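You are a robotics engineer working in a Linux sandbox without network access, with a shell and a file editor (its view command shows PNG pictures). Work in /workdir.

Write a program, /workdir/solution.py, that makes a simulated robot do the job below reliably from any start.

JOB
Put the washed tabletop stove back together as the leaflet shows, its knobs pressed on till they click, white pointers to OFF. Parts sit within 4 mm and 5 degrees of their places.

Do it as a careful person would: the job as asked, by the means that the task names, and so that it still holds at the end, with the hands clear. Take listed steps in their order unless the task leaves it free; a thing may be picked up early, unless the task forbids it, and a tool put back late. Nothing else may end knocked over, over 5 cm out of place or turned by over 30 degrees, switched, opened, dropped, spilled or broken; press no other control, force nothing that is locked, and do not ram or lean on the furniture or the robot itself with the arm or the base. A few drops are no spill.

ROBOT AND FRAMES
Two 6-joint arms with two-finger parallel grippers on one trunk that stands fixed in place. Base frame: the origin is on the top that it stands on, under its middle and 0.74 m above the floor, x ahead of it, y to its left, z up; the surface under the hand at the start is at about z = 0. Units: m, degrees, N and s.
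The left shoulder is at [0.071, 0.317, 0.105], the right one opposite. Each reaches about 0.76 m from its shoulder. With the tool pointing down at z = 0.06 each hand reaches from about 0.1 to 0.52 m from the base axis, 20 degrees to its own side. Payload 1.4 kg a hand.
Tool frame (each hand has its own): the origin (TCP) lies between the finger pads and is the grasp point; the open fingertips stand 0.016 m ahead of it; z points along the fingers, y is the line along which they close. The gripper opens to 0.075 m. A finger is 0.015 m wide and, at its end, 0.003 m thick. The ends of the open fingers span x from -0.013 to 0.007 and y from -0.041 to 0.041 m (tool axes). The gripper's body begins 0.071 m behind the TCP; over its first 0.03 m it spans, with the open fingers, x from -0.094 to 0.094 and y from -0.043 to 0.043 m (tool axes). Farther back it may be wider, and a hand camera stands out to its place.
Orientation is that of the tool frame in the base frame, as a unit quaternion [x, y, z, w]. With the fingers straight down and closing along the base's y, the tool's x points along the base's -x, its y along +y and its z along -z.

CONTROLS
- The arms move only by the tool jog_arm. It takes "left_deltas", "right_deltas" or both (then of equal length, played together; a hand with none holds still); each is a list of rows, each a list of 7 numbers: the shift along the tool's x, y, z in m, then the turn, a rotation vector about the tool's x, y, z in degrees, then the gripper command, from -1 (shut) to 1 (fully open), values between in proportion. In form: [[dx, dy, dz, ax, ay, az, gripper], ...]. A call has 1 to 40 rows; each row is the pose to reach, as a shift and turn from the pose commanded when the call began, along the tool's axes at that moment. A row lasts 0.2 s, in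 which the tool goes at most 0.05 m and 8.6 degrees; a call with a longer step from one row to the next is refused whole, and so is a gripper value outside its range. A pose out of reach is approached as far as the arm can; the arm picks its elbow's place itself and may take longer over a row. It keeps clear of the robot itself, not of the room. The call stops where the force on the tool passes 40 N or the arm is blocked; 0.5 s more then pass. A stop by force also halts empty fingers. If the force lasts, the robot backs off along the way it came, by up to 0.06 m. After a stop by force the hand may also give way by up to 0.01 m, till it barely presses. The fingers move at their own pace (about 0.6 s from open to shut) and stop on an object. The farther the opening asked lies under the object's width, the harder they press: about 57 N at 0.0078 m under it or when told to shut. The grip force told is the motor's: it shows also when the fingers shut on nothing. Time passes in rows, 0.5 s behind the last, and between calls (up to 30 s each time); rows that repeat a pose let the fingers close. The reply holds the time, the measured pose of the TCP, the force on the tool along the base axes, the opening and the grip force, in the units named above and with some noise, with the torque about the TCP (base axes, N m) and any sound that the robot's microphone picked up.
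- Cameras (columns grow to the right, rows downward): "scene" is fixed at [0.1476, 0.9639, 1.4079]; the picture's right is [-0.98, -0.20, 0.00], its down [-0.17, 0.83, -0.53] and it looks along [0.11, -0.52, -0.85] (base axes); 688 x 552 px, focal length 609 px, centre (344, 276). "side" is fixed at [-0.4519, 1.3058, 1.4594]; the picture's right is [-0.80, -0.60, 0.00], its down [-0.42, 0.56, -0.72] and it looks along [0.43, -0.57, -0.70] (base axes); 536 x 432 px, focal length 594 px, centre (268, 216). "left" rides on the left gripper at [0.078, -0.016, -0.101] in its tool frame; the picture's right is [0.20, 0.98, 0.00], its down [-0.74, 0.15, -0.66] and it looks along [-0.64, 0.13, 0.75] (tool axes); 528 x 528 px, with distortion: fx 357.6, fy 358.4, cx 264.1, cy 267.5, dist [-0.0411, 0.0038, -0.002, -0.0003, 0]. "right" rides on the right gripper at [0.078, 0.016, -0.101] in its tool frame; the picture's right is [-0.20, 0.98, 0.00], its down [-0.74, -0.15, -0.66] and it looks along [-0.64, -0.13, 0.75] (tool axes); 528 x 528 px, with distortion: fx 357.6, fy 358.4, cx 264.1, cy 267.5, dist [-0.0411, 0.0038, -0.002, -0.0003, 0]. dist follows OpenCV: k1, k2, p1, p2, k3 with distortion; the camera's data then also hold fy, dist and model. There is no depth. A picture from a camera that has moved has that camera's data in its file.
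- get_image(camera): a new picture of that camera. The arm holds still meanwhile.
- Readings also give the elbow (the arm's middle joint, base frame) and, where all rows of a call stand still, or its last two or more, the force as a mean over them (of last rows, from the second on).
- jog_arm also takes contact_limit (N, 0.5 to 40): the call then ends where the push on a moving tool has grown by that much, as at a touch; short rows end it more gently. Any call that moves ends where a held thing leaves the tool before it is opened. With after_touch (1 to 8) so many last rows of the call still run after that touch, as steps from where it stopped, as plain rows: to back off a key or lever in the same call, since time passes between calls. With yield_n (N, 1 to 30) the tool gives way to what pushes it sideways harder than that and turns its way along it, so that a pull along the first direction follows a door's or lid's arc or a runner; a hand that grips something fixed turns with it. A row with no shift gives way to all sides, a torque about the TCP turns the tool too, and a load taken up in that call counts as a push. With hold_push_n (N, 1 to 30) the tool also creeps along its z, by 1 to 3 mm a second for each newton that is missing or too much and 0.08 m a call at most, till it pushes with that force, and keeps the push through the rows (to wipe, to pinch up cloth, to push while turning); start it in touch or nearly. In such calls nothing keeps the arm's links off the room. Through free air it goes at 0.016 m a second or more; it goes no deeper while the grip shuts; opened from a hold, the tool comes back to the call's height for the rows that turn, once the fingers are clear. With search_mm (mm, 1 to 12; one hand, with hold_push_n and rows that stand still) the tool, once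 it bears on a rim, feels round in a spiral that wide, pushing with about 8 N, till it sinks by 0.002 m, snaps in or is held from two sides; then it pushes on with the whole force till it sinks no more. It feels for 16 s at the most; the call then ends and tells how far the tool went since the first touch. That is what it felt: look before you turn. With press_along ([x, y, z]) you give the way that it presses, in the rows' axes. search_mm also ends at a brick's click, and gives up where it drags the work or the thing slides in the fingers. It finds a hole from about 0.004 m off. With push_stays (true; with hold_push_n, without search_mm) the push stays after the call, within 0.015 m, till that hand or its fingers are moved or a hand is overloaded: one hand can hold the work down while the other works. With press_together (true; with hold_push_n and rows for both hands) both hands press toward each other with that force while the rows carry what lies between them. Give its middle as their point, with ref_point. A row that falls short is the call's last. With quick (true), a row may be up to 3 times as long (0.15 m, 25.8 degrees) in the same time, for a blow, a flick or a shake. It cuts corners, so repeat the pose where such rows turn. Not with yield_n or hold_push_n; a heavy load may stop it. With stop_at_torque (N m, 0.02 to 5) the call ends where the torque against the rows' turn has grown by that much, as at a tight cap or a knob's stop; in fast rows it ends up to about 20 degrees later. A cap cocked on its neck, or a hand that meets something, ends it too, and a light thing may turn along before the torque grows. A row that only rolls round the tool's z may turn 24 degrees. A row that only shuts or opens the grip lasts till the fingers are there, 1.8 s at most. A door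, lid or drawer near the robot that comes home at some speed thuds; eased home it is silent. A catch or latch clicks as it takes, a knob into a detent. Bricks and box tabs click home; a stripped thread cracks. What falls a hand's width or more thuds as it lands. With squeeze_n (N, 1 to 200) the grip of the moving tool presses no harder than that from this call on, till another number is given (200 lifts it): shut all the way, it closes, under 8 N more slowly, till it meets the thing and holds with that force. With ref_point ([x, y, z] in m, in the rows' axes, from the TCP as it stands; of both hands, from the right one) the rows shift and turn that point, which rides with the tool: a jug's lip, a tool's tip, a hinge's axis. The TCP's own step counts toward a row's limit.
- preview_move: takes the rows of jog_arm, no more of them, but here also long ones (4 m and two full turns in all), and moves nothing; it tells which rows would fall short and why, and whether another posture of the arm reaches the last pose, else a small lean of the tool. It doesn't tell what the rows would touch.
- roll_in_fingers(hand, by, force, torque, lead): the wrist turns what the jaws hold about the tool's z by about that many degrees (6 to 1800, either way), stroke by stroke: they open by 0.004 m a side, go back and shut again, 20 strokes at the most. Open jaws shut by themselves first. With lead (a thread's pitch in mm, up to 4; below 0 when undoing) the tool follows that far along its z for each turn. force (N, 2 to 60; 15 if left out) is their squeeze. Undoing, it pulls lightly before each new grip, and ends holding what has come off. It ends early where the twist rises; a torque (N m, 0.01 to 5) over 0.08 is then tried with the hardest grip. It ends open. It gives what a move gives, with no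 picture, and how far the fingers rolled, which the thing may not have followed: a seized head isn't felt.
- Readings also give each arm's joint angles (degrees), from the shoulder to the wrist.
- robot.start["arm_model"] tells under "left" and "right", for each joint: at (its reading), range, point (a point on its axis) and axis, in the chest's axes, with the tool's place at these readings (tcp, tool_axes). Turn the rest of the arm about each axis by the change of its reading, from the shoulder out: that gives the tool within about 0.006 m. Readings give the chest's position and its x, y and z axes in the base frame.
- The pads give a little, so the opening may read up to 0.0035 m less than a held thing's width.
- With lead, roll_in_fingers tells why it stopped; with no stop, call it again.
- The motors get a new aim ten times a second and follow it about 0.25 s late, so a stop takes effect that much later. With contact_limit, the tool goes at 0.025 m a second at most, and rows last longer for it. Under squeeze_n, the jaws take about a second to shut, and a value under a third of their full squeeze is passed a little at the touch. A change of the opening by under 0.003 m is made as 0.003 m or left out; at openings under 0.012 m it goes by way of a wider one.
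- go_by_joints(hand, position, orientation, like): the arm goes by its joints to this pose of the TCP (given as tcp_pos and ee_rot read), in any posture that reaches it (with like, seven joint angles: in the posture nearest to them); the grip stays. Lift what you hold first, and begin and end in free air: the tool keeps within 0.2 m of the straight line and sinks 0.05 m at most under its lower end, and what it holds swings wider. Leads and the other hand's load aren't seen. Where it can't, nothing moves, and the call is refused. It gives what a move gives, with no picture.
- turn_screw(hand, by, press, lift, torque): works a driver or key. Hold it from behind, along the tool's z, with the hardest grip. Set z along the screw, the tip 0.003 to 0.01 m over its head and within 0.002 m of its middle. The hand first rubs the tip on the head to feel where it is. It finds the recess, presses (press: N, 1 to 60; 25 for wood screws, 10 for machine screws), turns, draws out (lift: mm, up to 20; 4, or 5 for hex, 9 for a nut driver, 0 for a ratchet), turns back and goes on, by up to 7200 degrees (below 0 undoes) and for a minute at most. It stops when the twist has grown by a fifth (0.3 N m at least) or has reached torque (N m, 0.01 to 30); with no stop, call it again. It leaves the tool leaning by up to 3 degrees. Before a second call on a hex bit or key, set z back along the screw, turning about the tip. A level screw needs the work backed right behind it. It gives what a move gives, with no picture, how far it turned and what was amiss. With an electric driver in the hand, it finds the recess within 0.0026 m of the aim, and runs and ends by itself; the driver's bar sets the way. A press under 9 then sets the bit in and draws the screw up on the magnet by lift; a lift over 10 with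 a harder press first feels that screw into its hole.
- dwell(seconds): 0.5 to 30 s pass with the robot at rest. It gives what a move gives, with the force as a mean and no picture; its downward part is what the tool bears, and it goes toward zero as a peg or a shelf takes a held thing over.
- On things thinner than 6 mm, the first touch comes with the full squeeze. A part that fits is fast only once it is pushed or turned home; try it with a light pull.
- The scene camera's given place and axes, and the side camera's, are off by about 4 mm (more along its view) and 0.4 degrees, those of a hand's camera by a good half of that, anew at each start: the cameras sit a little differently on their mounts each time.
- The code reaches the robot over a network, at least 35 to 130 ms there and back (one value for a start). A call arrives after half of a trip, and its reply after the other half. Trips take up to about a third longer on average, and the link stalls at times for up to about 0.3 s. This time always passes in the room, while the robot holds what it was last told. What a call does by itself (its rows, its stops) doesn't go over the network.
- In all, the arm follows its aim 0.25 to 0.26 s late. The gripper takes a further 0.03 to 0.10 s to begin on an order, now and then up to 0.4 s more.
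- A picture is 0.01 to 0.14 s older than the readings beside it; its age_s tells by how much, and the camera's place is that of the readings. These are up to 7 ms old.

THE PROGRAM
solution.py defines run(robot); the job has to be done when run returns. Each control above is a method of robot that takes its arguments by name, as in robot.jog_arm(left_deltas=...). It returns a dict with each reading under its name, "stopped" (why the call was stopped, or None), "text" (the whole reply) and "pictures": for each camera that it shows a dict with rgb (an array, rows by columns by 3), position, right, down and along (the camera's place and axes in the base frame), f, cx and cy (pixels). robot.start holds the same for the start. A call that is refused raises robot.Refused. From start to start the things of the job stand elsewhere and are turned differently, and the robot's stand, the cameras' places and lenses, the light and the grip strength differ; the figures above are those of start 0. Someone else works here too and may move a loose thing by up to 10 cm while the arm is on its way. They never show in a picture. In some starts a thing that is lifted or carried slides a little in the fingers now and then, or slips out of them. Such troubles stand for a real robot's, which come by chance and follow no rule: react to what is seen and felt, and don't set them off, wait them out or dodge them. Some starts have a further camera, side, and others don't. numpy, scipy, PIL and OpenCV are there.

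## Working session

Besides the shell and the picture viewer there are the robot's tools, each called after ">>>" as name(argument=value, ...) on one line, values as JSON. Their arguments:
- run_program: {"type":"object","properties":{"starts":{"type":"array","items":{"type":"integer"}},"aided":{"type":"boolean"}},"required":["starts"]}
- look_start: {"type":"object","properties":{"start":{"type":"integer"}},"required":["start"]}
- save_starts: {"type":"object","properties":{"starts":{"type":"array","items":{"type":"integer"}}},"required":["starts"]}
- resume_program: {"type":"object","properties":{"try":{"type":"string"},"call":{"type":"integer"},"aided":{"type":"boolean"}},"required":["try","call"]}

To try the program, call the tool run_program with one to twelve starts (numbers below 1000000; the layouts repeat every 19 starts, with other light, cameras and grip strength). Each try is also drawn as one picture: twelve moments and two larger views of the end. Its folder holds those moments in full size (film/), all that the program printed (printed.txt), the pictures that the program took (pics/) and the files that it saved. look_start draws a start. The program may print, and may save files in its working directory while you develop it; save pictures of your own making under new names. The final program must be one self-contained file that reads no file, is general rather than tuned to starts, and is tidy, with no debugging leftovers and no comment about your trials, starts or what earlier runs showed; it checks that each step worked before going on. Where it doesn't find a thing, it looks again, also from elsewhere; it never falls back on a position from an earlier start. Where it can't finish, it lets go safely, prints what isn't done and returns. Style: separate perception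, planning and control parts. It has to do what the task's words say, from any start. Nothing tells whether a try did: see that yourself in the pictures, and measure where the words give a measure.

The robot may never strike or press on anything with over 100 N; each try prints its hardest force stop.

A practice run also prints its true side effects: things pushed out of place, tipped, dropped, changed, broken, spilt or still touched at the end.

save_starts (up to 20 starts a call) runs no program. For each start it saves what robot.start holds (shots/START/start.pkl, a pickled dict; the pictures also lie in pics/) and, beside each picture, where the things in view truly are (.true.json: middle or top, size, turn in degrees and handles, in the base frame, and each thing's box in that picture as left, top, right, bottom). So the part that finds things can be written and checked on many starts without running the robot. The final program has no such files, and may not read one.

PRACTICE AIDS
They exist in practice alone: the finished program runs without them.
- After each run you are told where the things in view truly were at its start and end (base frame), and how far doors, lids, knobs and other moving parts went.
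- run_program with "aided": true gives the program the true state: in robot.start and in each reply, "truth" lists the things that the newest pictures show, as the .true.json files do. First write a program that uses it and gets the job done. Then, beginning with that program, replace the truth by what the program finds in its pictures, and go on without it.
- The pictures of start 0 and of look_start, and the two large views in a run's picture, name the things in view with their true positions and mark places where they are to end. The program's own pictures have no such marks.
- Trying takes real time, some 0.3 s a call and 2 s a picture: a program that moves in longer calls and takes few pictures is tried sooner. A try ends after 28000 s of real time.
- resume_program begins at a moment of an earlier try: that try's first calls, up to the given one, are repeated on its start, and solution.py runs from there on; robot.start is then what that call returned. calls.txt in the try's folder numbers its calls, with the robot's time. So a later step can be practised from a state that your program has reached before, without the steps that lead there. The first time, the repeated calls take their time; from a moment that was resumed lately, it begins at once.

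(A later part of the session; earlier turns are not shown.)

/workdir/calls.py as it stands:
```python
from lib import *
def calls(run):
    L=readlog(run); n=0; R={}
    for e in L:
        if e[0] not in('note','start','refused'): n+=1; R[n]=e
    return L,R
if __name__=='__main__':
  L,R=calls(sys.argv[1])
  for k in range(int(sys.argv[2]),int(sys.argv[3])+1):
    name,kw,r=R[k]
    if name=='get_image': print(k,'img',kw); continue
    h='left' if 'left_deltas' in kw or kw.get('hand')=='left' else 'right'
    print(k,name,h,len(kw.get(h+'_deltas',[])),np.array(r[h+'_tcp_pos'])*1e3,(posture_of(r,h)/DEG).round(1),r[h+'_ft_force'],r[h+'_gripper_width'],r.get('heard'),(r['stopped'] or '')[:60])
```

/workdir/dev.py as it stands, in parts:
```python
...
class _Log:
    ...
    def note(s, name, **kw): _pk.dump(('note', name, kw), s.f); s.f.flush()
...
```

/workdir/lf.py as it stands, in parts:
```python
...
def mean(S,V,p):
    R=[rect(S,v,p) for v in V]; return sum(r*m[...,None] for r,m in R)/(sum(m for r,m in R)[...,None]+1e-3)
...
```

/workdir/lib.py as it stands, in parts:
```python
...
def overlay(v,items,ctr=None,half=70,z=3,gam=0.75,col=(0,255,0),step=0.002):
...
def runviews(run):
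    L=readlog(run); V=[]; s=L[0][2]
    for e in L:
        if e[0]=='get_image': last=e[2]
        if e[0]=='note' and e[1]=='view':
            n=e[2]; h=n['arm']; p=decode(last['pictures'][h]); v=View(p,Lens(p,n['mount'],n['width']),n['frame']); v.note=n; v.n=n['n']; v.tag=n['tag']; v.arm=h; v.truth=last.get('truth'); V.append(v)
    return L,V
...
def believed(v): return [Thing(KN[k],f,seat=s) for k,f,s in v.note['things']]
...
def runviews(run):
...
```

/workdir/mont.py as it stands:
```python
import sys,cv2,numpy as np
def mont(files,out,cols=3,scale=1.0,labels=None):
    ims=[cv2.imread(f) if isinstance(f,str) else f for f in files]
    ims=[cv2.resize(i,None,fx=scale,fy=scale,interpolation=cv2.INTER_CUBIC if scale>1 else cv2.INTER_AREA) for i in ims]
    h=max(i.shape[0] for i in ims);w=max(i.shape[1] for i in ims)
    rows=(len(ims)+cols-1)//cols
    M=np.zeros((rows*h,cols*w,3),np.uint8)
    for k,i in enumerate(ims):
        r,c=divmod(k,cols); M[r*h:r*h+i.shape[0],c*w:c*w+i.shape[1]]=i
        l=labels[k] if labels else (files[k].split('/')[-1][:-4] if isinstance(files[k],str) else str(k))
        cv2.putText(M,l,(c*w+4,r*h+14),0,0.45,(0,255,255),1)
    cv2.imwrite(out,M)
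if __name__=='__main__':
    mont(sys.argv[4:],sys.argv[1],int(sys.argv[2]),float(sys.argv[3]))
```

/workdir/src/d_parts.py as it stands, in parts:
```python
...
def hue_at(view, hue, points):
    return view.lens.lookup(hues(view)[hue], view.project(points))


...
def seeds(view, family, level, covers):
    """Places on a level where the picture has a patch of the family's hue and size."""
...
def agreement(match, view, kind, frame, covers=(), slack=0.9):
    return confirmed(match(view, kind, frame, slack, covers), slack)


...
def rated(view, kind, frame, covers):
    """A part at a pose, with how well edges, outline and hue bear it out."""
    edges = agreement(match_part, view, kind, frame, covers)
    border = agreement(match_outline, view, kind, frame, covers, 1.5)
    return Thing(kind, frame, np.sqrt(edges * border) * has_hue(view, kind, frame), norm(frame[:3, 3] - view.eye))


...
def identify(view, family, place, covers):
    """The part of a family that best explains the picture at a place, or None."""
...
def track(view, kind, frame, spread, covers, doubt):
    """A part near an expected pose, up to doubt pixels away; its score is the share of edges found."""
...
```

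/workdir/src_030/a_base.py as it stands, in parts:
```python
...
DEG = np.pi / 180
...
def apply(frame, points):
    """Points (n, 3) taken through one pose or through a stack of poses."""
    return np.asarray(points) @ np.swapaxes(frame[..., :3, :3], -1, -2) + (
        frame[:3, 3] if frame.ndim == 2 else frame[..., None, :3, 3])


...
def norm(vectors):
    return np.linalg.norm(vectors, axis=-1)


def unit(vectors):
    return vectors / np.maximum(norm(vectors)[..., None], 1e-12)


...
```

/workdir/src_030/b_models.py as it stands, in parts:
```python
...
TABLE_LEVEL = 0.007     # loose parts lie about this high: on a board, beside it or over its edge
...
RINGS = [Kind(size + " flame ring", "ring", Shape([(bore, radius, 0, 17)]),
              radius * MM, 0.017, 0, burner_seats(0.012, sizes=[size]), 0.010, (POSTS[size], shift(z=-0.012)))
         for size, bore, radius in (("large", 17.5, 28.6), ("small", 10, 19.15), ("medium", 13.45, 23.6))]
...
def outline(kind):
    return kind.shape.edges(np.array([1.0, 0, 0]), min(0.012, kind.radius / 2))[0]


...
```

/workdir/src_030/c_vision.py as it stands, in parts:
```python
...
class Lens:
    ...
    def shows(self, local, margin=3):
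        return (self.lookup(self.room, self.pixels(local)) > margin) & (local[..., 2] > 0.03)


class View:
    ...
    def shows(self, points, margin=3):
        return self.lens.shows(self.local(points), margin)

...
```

>>> run_program(starts=[500,501,502,503,504,505,506,507,508,509,510,511])

```text
start 500: the program ran to its end; ended at 2803 s after 991 calls; force stops 0; side effects: none; picture: runs/030_start500/film.png
truly, at the start (base frame, m): green tabletop stove middle [0.271, 0.092, 0.04], turned -88.0 degrees; drip bowl middle [0.529, -0.262, 0.016], turned -90.0 degrees; large flame ring middle [0.418, 0.483, 0.019], turned -89.0 degrees; large flame cover middle [0.27, -0.492, 0.017], turned -15.0 degrees; pot support middle [0.244, 0.642, 0.033], turned 159.0 degrees; drip bowl middle [0.478, -0.416, 0.017], turned 56.0 degrees; small flame ring middle [0.532, 0.5, 0.015], turned 129.0 degrees; small flame cover middle [0.269, -0.334, 0.017], turned 51.0 degrees; pot support middle [0.293, 0.447, 0.033], turned -89.0 degrees; drip bowl middle [0.143, -0.436, 0.017], turned 168.0 degrees; medium flame ring middle [0.419, 0.406, 0.019], turned -89.0 degrees; medium flame cover middle [0.258, -0.247, 0.017], turned -20.0 degrees; pot support middle [0.418, 0.643, 0.033], turned -5.0 degrees; wind guard middle [0.331, -0.188, 0.048], turned 1.0 degrees; red stove knob middle [0.125, 0.416, 0.013], turned 11.0 degrees; red stove knob middle [0.081, 0.473, 0.013], turned 104.0 degrees
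truly, at the end (base frame, m): green tabletop stove middle [0.271, 0.092, 0.04], turned -88.0 degrees; drip bowl middle [0.287, -0.052, 0.062], turned 2.0 degrees; large flame ring middle [0.277, 0.237, 0.076], turned -129.0 degrees; large flame cover middle [0.277, 0.236, 0.085], turned 128.0 degrees; pot support middle [0.282, 0.092, 0.078], turned 92.0 degrees; drip bowl middle [0.277, 0.237, 0.062], turned 120.0 degrees; small flame ring middle [0.281, 0.092, 0.076], turned 83.0 degrees; small flame cover middle [0.281, 0.092, 0.085], turned 114.0 degrees; pot support middle [0.286, -0.053, 0.078], turned -178.0 degrees; drip bowl middle [0.281, 0.093, 0.062], turned 54.0 degrees; medium flame ring middle [0.287, -0.053, 0.076], turned -178.0 degrees; medium flame cover middle [0.286, -0.053, 0.085], turned 93.0 degrees; pot support middle [0.277, 0.237, 0.078], turned -88.0 degrees; wind guard middle [0.359, 0.096, 0.093], turned 92.0 degrees; red stove knob middle [0.186, 0.088, 0.071], turned -89.0 degrees; red stove knob middle [0.181, 0.233, 0.071], turned -88.0 degrees
91 Setback: the drip bowl isn't under the hand
256 Setback: no small flame ring can be found
312 Setback: no small flame ring can be found
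369 Setback: no small flame ring can be found
425 Setback: no small flame ring can be found
486 Setback: the small flame ring isn't under the hand
991 The stove is back together.
991 cpu 658 clock 2803.1

start 501: the program ran to its end; ended at 1494 s after 652 calls; force stops 0; side effects: none; picture: runs/030_start501/film.png
truly, at the start (base frame, m): green tabletop stove middle [0.32, 0.1, 0.04], turned -90.0 degrees; drip bowl middle [0.553, -0.271, 0.017], turned -96.0 degrees; large flame ring middle [0.473, 0.477, 0.019], turned -90.0 degrees; large flame cover middle [0.336, -0.239, 0.017], turned -179.0 degrees; pot support middle [0.373, 0.639, 0.033], turned -5.0 degrees; drip bowl middle [0.516, -0.451, 0.017], turned -107.0 degrees; small flame ring middle [0.545, 0.4, 0.019], turned 82.0 degrees; small flame cover middle [0.28, -0.312, 0.017], turned -91.0 degrees; pot support middle [0.368, 0.418, 0.033], turned -87.0 degrees; drip bowl middle [0.238, -0.505, 0.015], turned -129.0 degrees; medium flame ring middle [0.473, 0.4, 0.019], turned -90.0 degrees; medium flame cover middle [0.354, -0.34, 0.017], turned -68.0 degrees; pot support middle [0.543, 0.608, 0.033], turned -69.0 degrees; wind guard middle [0.388, -0.18, 0.048], turned -1.0 degrees; red stove knob middle [0.226, 0.488, 0.023], turned -94.0 degrees; red stove knob middle [0.147, 0.494, 0.013], turned 97.0 degrees
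truly, at the end (base frame, m): green tabletop stove middle [0.32, 0.1, 0.04], turned -90.0 degrees; drip bowl middle [0.331, -0.044, 0.062], turned -32.0 degrees; large flame ring middle [0.331, 0.245, 0.076], turned -93.0 degrees; large flame cover middle [0.331, 0.246, 0.085], turned -9.0 degrees; pot support middle [0.331, 0.101, 0.078], turned -91.0 degrees; drip bowl middle [0.33, 0.245, 0.062], turned 37.0 degrees; small flame ring middle [0.33, 0.1, 0.076], turned 32.0 degrees; small flame cover middle [0.33, 0.1, 0.085], turned -31.0 degrees; pot support middle [0.33, -0.046, 0.078], turned 180.0 degrees; drip bowl middle [0.331, 0.101, 0.062], turned -8.0 degrees; medium flame ring middle [0.331, -0.045, 0.076], turned -171.0 degrees; medium flame cover middle [0.33, -0.045, 0.085], turned -17.0 degrees; pot support middle [0.33, 0.243, 0.078], turned 180.0 degrees; wind guard middle [0.407, 0.101, 0.093], turned 90.0 degrees; red stove knob middle [0.235, -0.045, 0.071], turned -91.0 degrees; red stove knob middle [0.235, 0.245, 0.071], turned -90.0 degrees
234 Setback: the large flame ring isn't under the hand
652 The stove is back together.
652 cpu 147 clock 1494.0

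start 502: the program ran to its end; ended at 1775 s after 747 calls; force stops 0; side effects: none; picture: runs/030_start502/film.png
truly, at the start (base frame, m): green tabletop stove middle [0.316, 0.103, 0.04], turned -88.0 degrees; drip bowl middle [0.465, -0.37, 0.017], turned -90.0 degrees; large flame ring middle [0.465, 0.475, 0.019], turned -90.0 degrees; large flame cover middle [0.354, -0.255, 0.017], turned 9.0 degrees; pot support middle [0.333, 0.67, 0.033], turned 91.0 degrees; drip bowl middle [0.496, -0.518, 0.017], turned -174.0 degrees; small flame ring middle [0.554, 0.366, 0.019], turned -6.0 degrees; small flame cover middle [0.265, -0.333, 0.017], turned -135.0 degrees; pot support middle [0.34, 0.44, 0.033], turned -90.0 degrees; drip bowl middle [0.222, -0.459, 0.017], turned 20.0 degrees; medium flame ring middle [0.575, 0.475, 0.017], turned -110.0 degrees; medium flame cover middle [0.259, -0.264, 0.017], turned -89.0 degrees; pot support middle [0.54, 0.644, 0.032], turned -60.0 degrees; wind guard middle [0.393, -0.199, 0.048], turned 1.0 degrees; red stove knob middle [0.181, 0.578, 0.019], turned -36.0 degrees; red stove knob middle [0.137, 0.515, 0.013], turned -124.0 degrees
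truly, at the end (base frame, m): green tabletop stove middle [0.316, 0.103, 0.04], turned -88.0 degrees; drip bowl middle [0.332, -0.04, 0.062], turned -6.0 degrees; large flame ring middle [0.322, 0.25, 0.076], turned -118.0 degrees; large flame cover middle [0.321, 0.25, 0.085], turned -180.0 degrees; pot support middle [0.327, 0.104, 0.078], turned 2.0 degrees; drip bowl middle [0.326, 0.105, 0.062], turned -110.0 degrees; small flame ring middle [0.327, 0.104, 0.076], turned -78.0 degrees; small flame cover middle [0.327, 0.104, 0.085], turned -52.0 degrees; pot support middle [0.333, -0.042, 0.078], turned -178.0 degrees; drip bowl middle [0.323, 0.248, 0.062], turned 148.0 degrees; medium flame ring middle [0.333, -0.041, 0.076], turned -168.0 degrees; medium flame cover middle [0.333, -0.04, 0.085], turned 13.0 degrees; pot support middle [0.324, 0.248, 0.078], turned -178.0 degrees; wind guard middle [0.403, 0.108, 0.093], turned 92.0 degrees; red stove knob middle [0.226, 0.245, 0.071], turned -88.0 degrees; red stove knob middle [0.231, 0.1, 0.071], turned -89.0 degrees
75 Setback: the drip bowl can't be set down as it is held
76 Setback: the drip bowl can't be set down as it is held
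747 The stove is back together.
747 cpu 208 clock 1775.0

start 503: the program ran to its end; ended at 1864 s after 723 calls; force stops 0; side effects: none; picture: runs/030_start503/film.png
truly, at the start (base frame, m): green tabletop stove middle [0.27, 0.05, 0.04], turned -90.0 degrees; drip bowl middle [0.486, -0.31, 0.017], turned 140.0 degrees; large flame ring middle [0.491, 0.318, 0.019], turned 29.0 degrees; large flame cover middle [0.336, -0.291, 0.017], turned -116.0 degrees; pot support middle [0.237, 0.584, 0.033], turned 135.0 degrees; drip bowl middle [0.407, -0.542, 0.016], turned -143.0 degrees; small flame ring middle [0.531, 0.415, 0.015], turned 89.0 degrees; small flame cover middle [0.243, -0.355, 0.017], turned -89.0 degrees; pot support middle [0.274, 0.357, 0.033], turned 87.0 degrees; drip bowl middle [0.218, -0.476, 0.017], turned -149.0 degrees; medium flame ring middle [0.397, 0.436, 0.019], turned -55.0 degrees; medium flame cover middle [0.212, -0.285, 0.017], turned -89.0 degrees; pot support middle [0.485, 0.601, 0.031], turned -16.0 degrees; wind guard middle [0.346, -0.219, 0.048], turned 1.0 degrees; red stove knob middle [0.113, 0.519, 0.013], turned -83.0 degrees; red stove knob middle [0.115, 0.444, 0.013], turned -65.0 degrees
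truly, at the end (base frame, m): green tabletop stove middle [0.27, 0.05, 0.04], turned -90.0 degrees; drip bowl middle [0.281, -0.094, 0.062], turned -180.0 degrees; large flame ring middle [0.281, 0.195, 0.076], turned -63.0 degrees; large flame cover middle [0.282, 0.196, 0.085], turned -66.0 degrees; pot support middle [0.282, 0.049, 0.078], turned 0.0 degrees; drip bowl middle [0.281, 0.196, 0.062], turned -29.0 degrees; small flame ring middle [0.281, 0.051, 0.076], turned 21.0 degrees; small flame cover middle [0.281, 0.052, 0.085], turned -8.0 degrees; pot support middle [0.28, -0.095, 0.078], turned 0.0 degrees; drip bowl middle [0.281, 0.051, 0.062], turned -51.0 degrees; medium flame ring middle [0.281, -0.096, 0.076], turned -143.0 degrees; medium flame cover middle [0.28, -0.096, 0.085], turned 22.0 degrees; pot support middle [0.279, 0.195, 0.078], turned -90.0 degrees; wind guard middle [0.358, 0.051, 0.093], turned 90.0 degrees; red stove knob middle [0.185, 0.195, 0.071], turned -89.0 degrees; red stove knob middle [0.185, 0.05, 0.071], turned -90.0 degrees
232 Setback: the small flame ring isn't where it was
253 Setback: the left arm was held up: stopped in row 8 (left hand): the held thing left the tool; the commanded pose is now the measured one
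325 Setback: the large flame cover isn't where it was
723 The stove is back together.
723 cpu 331 clock 1864.0

start 504: the program ran to its end; ended at 1699 s after 713 calls; force stops 0; side effects: none; picture: runs/030_start504/film.png
truly, at the start (base frame, m): green tabletop stove middle [0.313, 0.097, 0.04], turned -89.0 degrees; drip bowl middle [0.523, -0.266, 0.017], turned -1.0 degrees; large flame ring middle [0.499, 0.516, 0.019], turned 17.0 degrees; large flame cover middle [0.352, -0.278, 0.017], turned -90.0 degrees; pot support middle [0.34, 0.6, 0.033], turned -90.0 degrees; drip bowl middle [0.533, -0.445, 0.017], turned 58.0 degrees; small flame ring middle [0.58, 0.499, 0.015], turned -130.0 degrees; small flame cover middle [0.292, -0.328, 0.017], turned -90.0 degrees; pot support middle [0.34, 0.44, 0.033], turned -90.0 degrees; drip bowl middle [0.351, -0.473, 0.017], turned -139.0 degrees; medium flame ring middle [0.464, 0.389, 0.019], turned -116.0 degrees; medium flame cover middle [0.262, -0.258, 0.017], turned -90.0 degrees; pot support middle [0.512, 0.664, 0.033], turned 177.0 degrees; wind guard middle [0.396, -0.194, 0.048], turned 0.0 degrees; red stove knob middle [0.167, 0.51, 0.013], turned 64.0 degrees; red stove knob middle [0.136, 0.454, 0.013], turned -68.0 degrees
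truly, at the end (base frame, m): green tabletop stove middle [0.313, 0.097, 0.04], turned -89.0 degrees; drip bowl middle [0.325, -0.047, 0.062], turned 54.0 degrees; large flame ring middle [0.321, 0.242, 0.076], turned -23.0 degrees; large flame cover middle [0.321, 0.242, 0.085], turned 43.0 degrees; pot support middle [0.323, 0.096, 0.078], turned -179.0 degrees; drip bowl middle [0.323, 0.097, 0.062], turned 121.0 degrees; small flame ring middle [0.324, 0.098, 0.076], turned 165.0 degrees; small flame cover middle [0.324, 0.098, 0.085], turned -28.0 degrees; pot support middle [0.325, -0.049, 0.078], turned -179.0 degrees; drip bowl middle [0.32, 0.241, 0.062], turned -9.0 degrees; medium flame ring middle [0.326, -0.048, 0.076], turned -175.0 degrees; medium flame cover middle [0.325, -0.048, 0.085], turned 19.0 degrees; pot support middle [0.318, 0.24, 0.078], turned 90.0 degrees; wind guard middle [0.399, 0.1, 0.093], turned 91.0 degrees; red stove knob middle [0.225, 0.24, 0.071], turned -90.0 degrees; red stove knob middle [0.228, 0.095, 0.071], turned -89.0 degrees
713 The stove is back together.
713 cpu 202 clock 1698.7

start 505: the program ran to its end; ended at 1542 s after 665 calls; force stops 0; side effects: none; picture: runs/030_start505/film.png
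truly, at the start (base frame, m): green tabletop stove middle [0.323, 0.098, 0.04], turned -88.0 degrees; drip bowl middle [0.551, -0.293, 0.017], turned 137.0 degrees; large flame ring middle [0.465, 0.475, 0.019], turned -90.0 degrees; large flame cover middle [0.382, -0.296, 0.017], turned -86.0 degrees; pot support middle [0.34, 0.6, 0.033], turned -90.0 degrees; drip bowl middle [0.523, -0.484, 0.017], turned -114.0 degrees; small flame ring middle [0.553, 0.419, 0.019], turned -87.0 degrees; small flame cover middle [0.358, -0.381, 0.017], turned -2.0 degrees; pot support middle [0.34, 0.44, 0.033], turned -90.0 degrees; drip bowl middle [0.292, -0.506, 0.016], turned -106.0 degrees; medium flame ring middle [0.465, 0.398, 0.019], turned -90.0 degrees; medium flame cover middle [0.257, -0.33, 0.017], turned 72.0 degrees; pot support middle [0.49, 0.6, 0.033], turned -90.0 degrees; wind guard middle [0.38, -0.179, 0.048], turned 2.0 degrees; red stove knob middle [0.208, 0.632, 0.023], turned -35.0 degrees; red stove knob middle [0.204, 0.512, 0.023], turned 58.0 degrees
truly, at the end (base frame, m): green tabletop stove middle [0.323, 0.098, 0.04], turned -88.0 degrees; drip bowl middle [0.328, 0.244, 0.062], turned -64.0 degrees; large flame ring middle [0.328, 0.244, 0.076], turned -82.0 degrees; large flame cover middle [0.328, 0.244, 0.085], turned 115.0 degrees; pot support middle [0.334, 0.098, 0.078], turned -178.0 degrees; drip bowl middle [0.333, 0.099, 0.062], turned -16.0 degrees; small flame ring middle [0.333, 0.098, 0.076], turned -136.0 degrees; small flame cover middle [0.333, 0.099, 0.085], turned 70.0 degrees; pot support middle [0.338, -0.049, 0.078], turned -178.0 degrees; drip bowl middle [0.338, -0.047, 0.062], turned 7.0 degrees; medium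 flame ring middle [0.339, -0.047, 0.076], turned -161.0 degrees; medium flame cover middle [0.339, -0.047, 0.085], turned 125.0 degrees; pot support middle [0.327, 0.242, 0.078], turned -178.0 degrees; wind guard middle [0.409, 0.101, 0.093], turned 92.0 degrees; red stove knob middle [0.232, 0.239, 0.071], turned -90.0 degrees; red stove knob middle [0.238, 0.094, 0.071], turned -89.0 degrees
665 The stove is back together.
665 cpu 150 clock 1542.1

start 506: the program ran to its end; ended at 1570 s after 632 calls; force stops 0; side effects: none; picture: runs/030_start506/film.png
truly, at the start (base frame, m): green tabletop stove middle [0.259, 0.042, 0.04], turned -92.0 degrees; drip bowl middle [0.52, -0.344, 0.017], turned -2.0 degrees; large flame ring middle [0.409, 0.395, 0.019], turned -2.0 degrees; large flame cover middle [0.296, -0.284, 0.017], turned 0.0 degrees; pot support middle [0.319, 0.538, 0.033], turned -73.0 degrees; drip bowl middle [0.406, -0.552, 0.017], turned 15.0 degrees; small flame ring middle [0.531, 0.404, 0.015], turned 109.0 degrees; small flame cover middle [0.235, -0.365, 0.017], turned -90.0 degrees; pot support middle [0.291, 0.384, 0.033], turned -92.0 degrees; drip bowl middle [0.19, -0.527, 0.017], turned -118.0 degrees; medium flame ring middle [0.464, 0.317, 0.019], turned -165.0 degrees; medium flame cover middle [0.205, -0.295, 0.017], turned -90.0 degrees; pot support middle [0.496, 0.572, 0.033], turned -151.0 degrees; wind guard middle [0.34, -0.231, 0.048], turned 0.0 degrees; red stove knob middle [0.165, 0.498, 0.023], turned -108.0 degrees; red stove knob middle [0.163, 0.417, 0.023], turned 168.0 degrees
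truly, at the end (base frame, m): green tabletop stove middle [0.259, 0.042, 0.04], turned -92.0 degrees; drip bowl middle [0.265, -0.102, 0.062], turned 88.0 degrees; large flame ring middle [0.275, 0.186, 0.076], turned -53.0 degrees; large flame cover middle [0.276, 0.185, 0.085], turned -21.0 degrees; pot support middle [0.269, 0.041, 0.078], turned 178.0 degrees; drip bowl middle [0.27, 0.042, 0.062], turned 120.0 degrees; small flame ring middle [0.27, 0.041, 0.076], turned -23.0 degrees; small flame cover middle [0.27, 0.041, 0.085], turned 10.0 degrees; pot support middle [0.265, -0.104, 0.078], turned 178.0 degrees; drip bowl middle [0.275, 0.187, 0.062], turned 30.0 degrees; medium flame ring middle [0.266, -0.103, 0.076], turned -168.0 degrees; medium flame cover middle [0.266, -0.103, 0.085], turned 70.0 degrees; pot support middle [0.275, 0.186, 0.078], turned 88.0 degrees; wind guard middle [0.347, 0.039, 0.093], turned 88.0 degrees; red stove knob middle [0.174, 0.045, 0.071], turned -93.0 degrees; red stove knob middle [0.169, -0.1, 0.071], turned -92.0 degrees
632 The stove is back together.
632 cpu 193 clock 1570.2

start 507: the program ran to its end; ended at 2111 s after 882 calls; force stops 0; side effects: none; picture: runs/030_start507/film.png
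truly, at the start (base frame, m): green tabletop stove middle [0.336, 0.139, 0.04], turned -91.0 degrees; drip bowl middle [0.499, -0.23, 0.017], turned -164.0 degrees; large flame ring middle [0.467, 0.536, 0.019], turned -91.0 degrees; large flame cover middle [0.338, -0.224, 0.017], turned -91.0 degrees; pot support middle [0.346, 0.694, 0.033], turned -97.0 degrees; drip bowl middle [0.523, -0.43, 0.017], turned -80.0 degrees; small flame ring middle [0.581, 0.563, 0.016], turned -115.0 degrees; small flame cover middle [0.194, -0.369, 0.017], turned -86.0 degrees; pot support middle [0.358, 0.516, 0.033], turned 98.0 degrees; drip bowl middle [0.311, -0.428, 0.017], turned -131.0 degrees; medium flame ring middle [0.523, 0.411, 0.016], turned 73.0 degrees; medium flame cover middle [0.317, -0.302, 0.017], turned -147.0 degrees; pot support middle [0.493, 0.661, 0.033], turned -91.0 degrees; wind guard middle [0.384, -0.14, 0.048], turned -1.0 degrees; red stove knob middle [0.144, 0.474, 0.013], turned -110.0 degrees; red stove knob middle [0.16, 0.583, 0.013], turned 89.0 degrees
truly, at the end (base frame, m): green tabletop stove middle [0.336, 0.139, 0.04], turned -91.0 degrees; drip bowl middle [0.344, -0.006, 0.062], turned -130.0 degrees; large flame ring middle [0.349, 0.285, 0.076], turned -74.0 degrees; large flame cover middle [0.349, 0.285, 0.085], turned -39.0 degrees; pot support middle [0.349, 0.138, 0.078], turned 179.0 degrees; drip bowl middle [0.349, 0.283, 0.062], turned 44.0 degrees; small flame ring middle [0.346, 0.139, 0.076], turned -174.0 degrees; small flame cover middle [0.346, 0.139, 0.085], turned 22.0 degrees; pot support middle [0.344, -0.007, 0.078], turned -1.0 degrees; drip bowl middle [0.348, 0.139, 0.062], turned -60.0 degrees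; medium flame ring middle [0.345, -0.006, 0.076], turned 161.0 degrees; medium flame cover middle [0.346, -0.006, 0.085], turned -75.0 degrees; pot support middle [0.351, 0.282, 0.078], turned 179.0 degrees; wind guard middle [0.423, 0.139, 0.093], turned 89.0 degrees; red stove knob middle [0.249, -0.004, 0.071], turned -92.0 degrees; red stove knob middle [0.251, 0.141, 0.071], turned -92.0 degrees
364 Setback: the right arm was held up: stopped in row 6 (right hand): the held thing left the tool; the commanded pose is now the measured one
488 Setback: the fingers missed the medium flame cover
538 Setback: the left arm was held up: stopped in row 7 (left hand): the held thing left the tool; the commanded pose is now the measured one
711 Setback: the guard's second end missed its clip
882 The stove is back together.
882 cpu 264 clock 2110.6

start 508: the program ran to its end; ended at 1925 s after 726 calls; force stops 0; side effects: none; picture: runs/030_start508/film.png
truly, at the start (base frame, m): green tabletop stove middle [0.263, -0.001, 0.04], turned -89.0 degrees; drip bowl middle [0.414, -0.386, 0.017], turned -89.0 degrees; large flame ring middle [0.415, 0.375, 0.019], turned -90.0 degrees; large flame cover middle [0.299, -0.373, 0.017], turned -89.0 degrees; pot support middle [0.29, 0.5, 0.033], turned -90.0 degrees; drip bowl middle [0.361, -0.601, 0.017], turned 70.0 degrees; small flame ring middle [0.508, 0.262, 0.019], turned 117.0 degrees; small flame cover middle [0.24, -0.424, 0.017], turned -89.0 degrees; pot support middle [0.29, 0.34, 0.033], turned -90.0 degrees; drip bowl middle [0.196, -0.557, 0.017], turned 174.0 degrees; medium flame ring middle [0.388, 0.45, 0.019], turned 96.0 degrees; pot support middle [0.51, 0.528, 0.032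], turned -156.0 degrees; wind guard middle [0.343, -0.288, 0.048], turned 1.0 degrees; red stove knob middle [0.129, 0.351, 0.019], turned -165.0 degrees; red stove knob middle [0.086, 0.477, 0.013], turned -167.0 degrees; red stove knob middle [0.198, 0.3, 0.023], turned 86.0 degrees
truly, at the end (base frame, m): green tabletop stove middle [0.263, -0.001, 0.04], turned -89.0 degrees; drip bowl middle [0.277, -0.145, 0.062], turned -44.0 degrees; large flame ring middle [0.271, 0.144, 0.076], turned -137.0 degrees; large flame cover middle [0.271, 0.143, 0.085], turned -36.0 degrees; pot support middle [0.277, -0.146, 0.078], turned -179.0 degrees; drip bowl middle [0.275, -0.001, 0.062], turned 162.0 degrees; small flame ring middle [0.274, -0.001, 0.076], turned 8.0 degrees; small flame cover middle [0.273, -0.001, 0.085], turned 3.0 degrees; pot support middle [0.274, -0.001, 0.078], turned -179.0 degrees; drip bowl middle [0.272, 0.145, 0.062], turned -76.0 degrees; medium flame ring middle [0.277, -0.146, 0.076], turned 16.0 degrees; medium flame cover middle [0.277, -0.146, 0.085], turned 14.0 degrees; pot support middle [0.27, 0.145, 0.078], turned -179.0 degrees; wind guard middle [0.349, 0.002, 0.093], turned 91.0 degrees; red stove knob middle [0.175, 0.142, 0.071], turned -90.0 degrees; red stove knob middle [0.178, -0.003, 0.071], turned -89.0 degrees
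503 Setback: the fingers missed the knob
520 Setback: the knob can't be made out in the hand
524 Setback: the knob can't be made out in the hand
528 Setback: the knob can't be made out in the hand
641 Setback: the fingers didn't get down to the knob
642 REFUSED go_by_joints it found no way there; nothing moved
725 The stove is back together.
725 cpu 354 clock 1924.5

start 509: the program ran to its end; ended at 2076 s after 904 calls; force stops 0; side effects: none; picture: runs/030_start509/film.png
truly, at the start (base frame, m): green tabletop stove middle [0.313, 0.063, 0.04], turned -91.0 degrees; drip bowl middle [0.513, -0.355, 0.017], turned 72.0 degrees; large flame ring middle [0.565, 0.317, 0.016], turned -177.0 degrees; large flame cover middle [0.4, -0.352, 0.017], turned 93.0 degrees; pot support middle [0.34, 0.55, 0.033], turned -90.0 degrees; drip bowl middle [0.503, -0.571, 0.016], turned 72.0 degrees; small flame ring middle [0.535, 0.39, 0.019], turned -90.0 degrees; small flame cover middle [0.292, -0.424, 0.017], turned 60.0 degrees; pot support middle [0.34, 0.39, 0.033], turned -90.0 degrees; drip bowl middle [0.33, -0.55, 0.017], turned -123.0 degrees; medium flame ring middle [0.461, 0.395, 0.019], turned 72.0 degrees; medium flame cover middle [0.262, -0.304, 0.017], turned -92.0 degrees; pot support middle [0.534, 0.61, 0.031], turned -68.0 degrees; wind guard middle [0.399, -0.244, 0.048], turned -2.0 degrees; red stove knob middle [0.154, 0.473, 0.013], turned 58.0 degrees; red stove knob middle [0.231, 0.605, 0.023], turned 173.0 degrees
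truly, at the end (base frame, m): green tabletop stove middle [0.313, 0.063, 0.04], turned -91.0 degrees; drip bowl middle [0.321, -0.081, 0.062], turned 137.0 degrees; large flame ring middle [0.326, 0.207, 0.076], turned -57.0 degrees; large flame cover middle [0.325, 0.207, 0.085], turned -167.0 degrees; pot support middle [0.324, 0.063, 0.078], turned 179.0 degrees; drip bowl middle [0.327, 0.209, 0.062], turned -169.0 degrees; small flame ring middle [0.324, 0.062, 0.076], turned 105.0 degrees; small flame cover middle [0.323, 0.062, 0.085], turned 138.0 degrees; pot support middle [0.321, -0.082, 0.078], turned 179.0 degrees; drip bowl middle [0.323, 0.063, 0.062], turned 14.0 degrees; medium flame ring middle [0.321, -0.083, 0.076], turned -1.0 degrees; medium flame cover middle [0.321, -0.083, 0.085], turned 18.0 degrees; pot support middle [0.326, 0.208, 0.078], turned 179.0 degrees; wind guard middle [0.399, 0.063, 0.093], turned 89.0 degrees; red stove knob middle [0.228, 0.064, 0.071], turned -92.0 degrees; red stove knob middle [0.226, -0.081, 0.071], turned -92.0 degrees
70 Setback: the drip bowl isn't where it was
461 Setback: the pot support doesn't rest as it should
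564 Setback: the guard's second end missed its clip
614 Setback: the guard's second end missed its clip
637 Setback: the guard's first end missed its clip
689 Setback: the guard's second end missed its clip
904 The stove is back together.
904 cpu 274 clock 2076.1

start 510: the program ran to its end; ended at 1628 s after 668 calls; force stops 0; side effects: none; picture: runs/030_start510/film.png
truly, at the start (base frame, m): green tabletop stove middle [0.335, 0.045, 0.04], turned -91.0 degrees; drip bowl middle [0.501, -0.332, 0.017], turned -166.0 degrees; large flame ring middle [0.465, 0.425, 0.019], turned -90.0 degrees; large flame cover middle [0.349, -0.332, 0.017], turned -88.0 degrees; pot support middle [0.334, 0.583, 0.033], turned -64.0 degrees; drip bowl middle [0.534, -0.54, 0.017], turned -4.0 degrees; small flame ring middle [0.548, 0.431, 0.019], turned -54.0 degrees; small flame cover middle [0.291, -0.383, 0.017], turned -88.0 degrees; pot support middle [0.34, 0.39, 0.033], turned -90.0 degrees; drip bowl middle [0.226, -0.537, 0.017], turned -32.0 degrees; medium flame ring middle [0.519, 0.312, 0.019], turned -127.0 degrees; medium flame cover middle [0.259, -0.314, 0.017], turned -88.0 degrees; pot support middle [0.523, 0.59, 0.033], turned -126.0 degrees; wind guard middle [0.392, -0.246, 0.048], turned 2.0 degrees; red stove knob middle [0.202, 0.542, 0.023], turned -42.0 degrees; red stove knob middle [0.151, 0.416, 0.013], turned 178.0 degrees
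truly, at the end (base frame, m): green tabletop stove middle [0.335, 0.045, 0.04], turned -91.0 degrees; drip bowl middle [0.346, 0.046, 0.062], turned -131.0 degrees; large flame ring middle [0.349, 0.19, 0.076], turned -128.0 degrees; large flame cover middle [0.349, 0.19, 0.085], turned 101.0 degrees; pot support middle [0.346, 0.044, 0.078], turned 179.0 degrees; drip bowl middle [0.343, -0.1, 0.062], turned -36.0 degrees; small flame ring middle [0.346, 0.044, 0.076], turned -107.0 degrees; small flame cover middle [0.345, 0.044, 0.085], turned -20.0 degrees; pot support middle [0.343, -0.101, 0.078], turned 179.0 degrees; drip bowl middle [0.349, 0.191, 0.062], turned 157.0 degrees; medium flame ring middle [0.343, -0.101, 0.076], turned -139.0 degrees; medium flame cover middle [0.342, -0.101, 0.085], turned 1.0 degrees; pot support middle [0.348, 0.189, 0.078], turned 179.0 degrees; wind guard middle [0.421, 0.044, 0.093], turned 89.0 degrees; red stove knob middle [0.247, -0.098, 0.071], turned -90.0 degrees; red stove knob middle [0.253, 0.192, 0.071], turned -93.0 degrees
668 The stove is back together.
668 cpu 204 clock 1628.4

start 511: the program ran to its end; ended at 1772 s after 695 calls; force stops 0; side effects: none; picture: runs/030_start511/film.png
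truly, at the start (base frame, m): green tabletop stove middle [0.263, 0.051, 0.04], turned -87.0 degrees; drip bowl middle [0.427, -0.365, 0.017], turned 45.0 degrees; large flame ring middle [0.499, 0.459, 0.019], turned -50.0 degrees; large flame cover middle [0.333, -0.516, 0.017], turned 48.0 degrees; pot support middle [0.292, 0.558, 0.033], turned -86.0 degrees; drip bowl middle [0.497, -0.529, 0.017], turned 107.0 degrees; small flame ring middle [0.516, 0.341, 0.019], turned 100.0 degrees; small flame cover middle [0.239, -0.381, 0.017], turned -89.0 degrees; pot support middle [0.303, 0.399, 0.033], turned -86.0 degrees; drip bowl middle [0.184, -0.499, 0.017], turned -33.0 degrees; medium flame ring middle [0.405, 0.451, 0.019], turned -4.0 degrees; medium flame cover middle [0.207, -0.312, 0.017], turned -89.0 degrees; pot support middle [0.507, 0.612, 0.031], turned -174.0 degrees; wind guard middle [0.341, -0.245, 0.048], turned 1.0 degrees; red stove knob middle [0.159, 0.602, 0.023], turned -6.0 degrees; red stove knob middle [0.104, 0.486, 0.013], turned -89.0 degrees
truly, at the end (base frame, m): green tabletop stove middle [0.263, 0.051, 0.04], turned -87.0 degrees; drip bowl middle [0.274, 0.051, 0.062], turned 133.0 degrees; large flame ring middle [0.267, 0.196, 0.076], turned -77.0 degrees; large flame cover middle [0.268, 0.196, 0.085], turned 161.0 degrees; pot support middle [0.281, -0.094, 0.078], turned -177.0 degrees; drip bowl middle [0.28, -0.093, 0.062], turned 139.0 degrees; small flame ring middle [0.274, 0.051, 0.076], turned -137.0 degrees; small flame cover middle [0.274, 0.051, 0.085], turned 17.0 degrees; pot support middle [0.274, 0.05, 0.078], turned -178.0 degrees; drip bowl middle [0.266, 0.196, 0.062], turned -149.0 degrees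; medium flame ring middle [0.28, -0.093, 0.076], turned -82.0 degrees; medium flame cover middle [0.279, -0.094, 0.085], turned 18.0 degrees; pot support middle [0.267, 0.196, 0.078], turned 92.0 degrees; wind guard middle [0.349, 0.055, 0.093], turned 93.0 degrees; red stove knob middle [0.185, -0.098, 0.071], turned -88.0 degrees; red stove knob middle [0.178, 0.047, 0.071], turned -88.0 degrees
449 Setback: the pot support doesn't rest as it should
695 The stove is back together.
695 cpu 185 clock 1771.4
```

```bash
cd /workdir; export OMP_NUM_THREADS=1; cat > t.py <<'E'
from lib import *
L,V=runviews('030_start500')
p=np.array([0.532,0.5,0.015])+(V[-1].note['stove'][:3,3]-[0.264,0.092,0.056])*[1,1,0]
ims=[]
for v in V:
    if v.n<500 and v.shows(p,5) and norm(p-v.eye)<0.5:
        r=[t for t in believed(v) if t.kind is RINGS[1]]
        print(v.n,v.arm,v.tag,'%.2f %.0f'%(norm(p-v.eye),np.arccos(unit(v.eye-p)[2])/DEG),[np.round(t.frame[:3,3]*1e3) for t in r])
        im=overlay(v,[(t.kind.shape,t.frame) for t in believed(v)],p,50,2); cv2.putText(im,str(v.n),(30,14),0,0.45,(0,255,255),1); ims.append(im)
mont(ims[:32],'v/a.png',8)
E
python3 t.py; sed -n '/^2[0-9][0-9]\|^[34][0-9][0-9]\|^5[01]/p' runs/030_start500/dev.txt | tail -28 | cut -c1-150
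```

```text
56 left sweep 0.46 61 []
60 left sweep 0.34 48 []
64 left sweep 0.46 61 [array([535., 495.,   5.])]
70 left sweep 0.38 55 [array([535., 495.,   5.])]
82 left sweep 0.40 56 [array([535., 495.,   5.])]
178 left look_at 0.31 53 [array([535., 495.,   5.])]
180 left hover_over 0.29 62 []
188 left see_hold 0.28 64 []
246 left sweep 0.39 55 []
252 left sweep 0.46 58 []
262 left look_at 0.49 61 []
266 left sweep 0.39 55 []
306 left sweep 0.36 57 []
312 left sweep 0.39 52 []
318 left look_at 0.49 61 []
330 left sweep 0.39 55 []
375 left look_at 0.49 61 []
377 left sweep 0.40 56 []
419 left sweep 0.39 55 []
431 left look_at 0.49 61 []
435 left sweep 0.28 49 []
443 left sweep 0.36 57 []
482 left sweep 0.34 49 []
484 left look_at 0.21 45 [array([534., 495.,   5.])]
486 left hover_over 0.17 41 [array([534., 498.,   4.])]
488 left look_at 0.21 45 [array([534., 498.,   4.])]
490 left look_at 0.21 45 [array([535., 496.,   4.])]
492 left hover_over 0.17 42 [array([534., 496.,   4.])]
256    inspect
259    rests 0.91 [-1.2 -0.3  0.8 -0.6 -0.4  0.4]
259    rests 0.81 [ 0.1  1.9 -0.4  1.6 -0.2 -0.5]
262    rests 0.69 [-0.7  0.6 -1.6  0.6  1.7 -0.1]
312 Setback: no small flame ring can be found
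312    inspect
315    rests 0.93 [-1.4 -0.6  1.1 -0.6 -0.6  0.3]
315    rests 0.82 [-0.   1.4 -0.   1.6 -0.3 -0.5]
318    rests 0.71 [-0.8  0.5 -1.6  0.1  1.8 -0.2]
369 Setback: no small flame ring can be found
369    inspect
372    rests 0.92 [-1.2 -0.2  0.6 -0.6 -0.5  0.4]
372    rests 0.82 [ 0.   1.9 -0.3  1.7 -0.1 -0.4]
375    rests 0.69 [-0.7  0.7 -1.6  0.6  1.6 -0. ]
425 Setback: no small flame ring can be found
425    inspect
428    rests 0.92 [-1.2 -0.2  0.7 -0.6 -0.6  0.3]
428    rests 0.84 [ 0.1  1.8 -0.3  1.6 -0.2 -0.5]
431    rests 0.7 [-0.8  0.6 -1.4  0.6  1.8 -0. ]
486    under -0.1 [-1.5 -1.6 -2.6  0.1 -0.1 -0. ]
486 Setback: the small flame ring isn't under the hand
492    under 0.77 [ 3.   1.6  1.5  0.2 -0.3 -0. ]
492  > small flame ring 0 left stop cost 5.7 lean 21 
500    reach [ 0.6 -0.5  1.6]
502    width 0.0377
504    hold 0.78 [-0.3  0.  -1.9 -0.2 -0.9 -0. ]
506    hold 0.93 [-0.3 -0.1  0.2  0.1 -0.2  0. ]
517    rests 0.86 [ 1.8 -1.3  0.2 -0.6  0.6  0. ]
```

View /workdir/v/a.png

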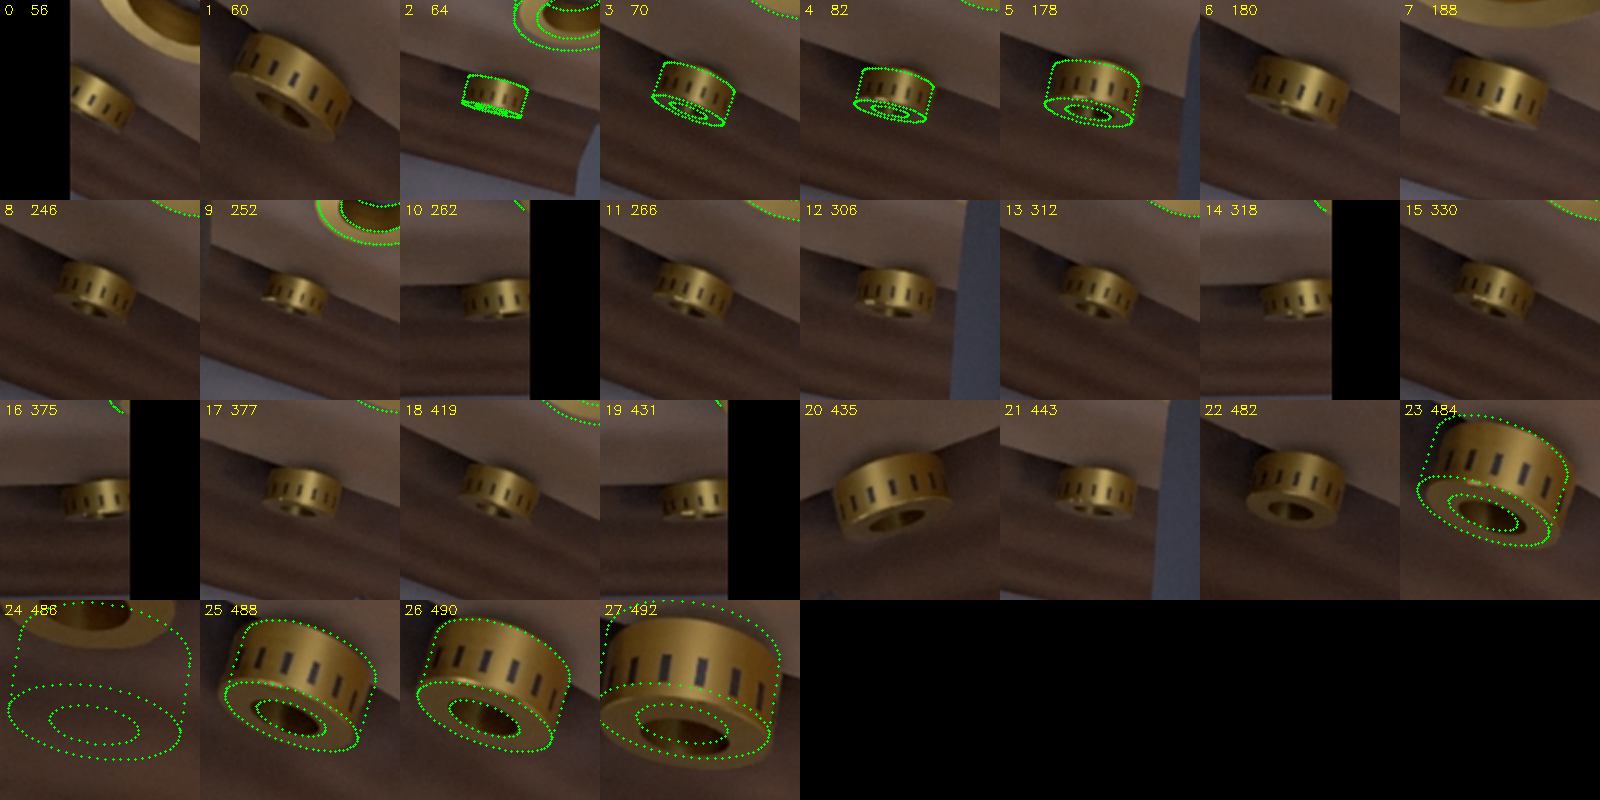

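```bash
cd /workdir; export OMP_NUM_THREADS=1; cat > t.py <<'E'
from lib import *
L,V=runviews('030_start500')
f=[t for t in believed([v for v in V if v.n==490][0]) if t.kind is RINGS[1]][0].frame
K=RINGS[1]
for v in V:
    if v.n in (60,70,82,178,246,252,266,306,312,330,377,419,435,443,482,484,492):
        s=track(v,K,f,[0.005]*3+[0.05]*3,[],8)
        sd=seeds(v,'ring',TABLE_LEVEL,[]); d=norm(sd-f[:3,3]) if len(sd) else np.array([9])
        r=rated(v,K,s.frame,[])
        print(v.n,'score %.2f'%s.score,'hue %.2f'%hue_at(v,'brass',apply(s.frame,K.face)).mean(),'mid %.2f'%hue_at(v,'brass',apply(s.frame,outline(K)*[0.7,0.7,0.7]+[0,0,0.0025])).mean(),'border %.2f'%agreement(match_outline,v,K,s.frame,[],1.5),'facing %.0f'%(np.arccos(unit(v.eye-s.middle)@s.frame[:3,2])/DEG),'seed %.3f'%d.min(),len(sd), identify(v,'ring',sd[d.argmin()],[]) is not None if d.min()<0.05 else '')
E
python3 t.py; sed -n 484,487p runs/030_start500/calls.txt | cut -c1-300; python3 calls.py 030_start500 484 487 | cut -c1-250
```

```text
60 score 0.67 hue 0.72 mid 0.91 border 0.65 facing 73 seed 0.003 1 True
70 score 0.60 hue 0.31 mid 0.95 border 0.50 facing 77 seed 0.006 3 False
82 score 0.60 hue 0.45 mid 0.98 border 0.60 facing 78 seed 0.007 5 False
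178 score 0.67 hue 0.46 mid 0.91 border 0.57 facing 74 seed 0.004 5 False
246 score 0.58 hue 0.38 mid 0.96 border 0.51 facing 77 seed 0.005 2 False
252 score 0.63 hue 0.45 mid 0.99 border 0.66 facing 82 seed 0.005 3 False
266 score 0.61 hue 0.39 mid 0.94 border 0.54 facing 78 seed 0.007 2 False
306 score 0.65 hue 0.34 mid 0.95 border 0.45 facing 78 seed 0.006 3 False
312 score 0.55 hue 0.51 mid 0.96 border 0.58 facing 75 seed 0.005 2 False
330 score 0.60 hue 0.31 mid 0.95 border 0.48 facing 78 seed 0.005 2 False
377 score 0.66 hue 0.30 mid 0.94 border 0.51 facing 77 seed 0.006 2 False
419 score 0.61 hue 0.41 mid 0.93 border 0.51 facing 77 seed 0.005 2 False
435 score 0.64 hue 0.64 mid 0.96 border 0.64 facing 73 seed 0.004 4 False
443 score 0.70 hue 0.27 mid 0.92 border 0.40 facing 77 seed 0.008 3 False
482 score 0.72 hue 0.99 mid 0.94 border 0.78 facing 69 seed 0.004 2 True
484 score 0.84 hue 1.00 mid 0.96 border 0.84 facing 67 seed 0.003 1 True
492 score 0.78 hue 1.00 mid 0.95 border 0.82 facing 66 seed 0.006 1 False
484 1567.3 s get_image
485 1577.0 s jog_arm
486 1577.1 s get_image
487 1580.9 s jog_arm
484 img {'camera': 'left'}
485 jog_arm left 15 [532.2 492.6  78. ] [22.9 57.8 28.6 77.9  7.5 20.8] [2.4, 1.0, 2.4] 0.075 None 
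486 img {'camera': 'left'}
487 jog_arm left 15 [499.8 481.5 103.8] [22.3 37.4 59.7 61.9 -0.2  0.1] [-6.0, -2.3, -2.1] 0.075 None 
```

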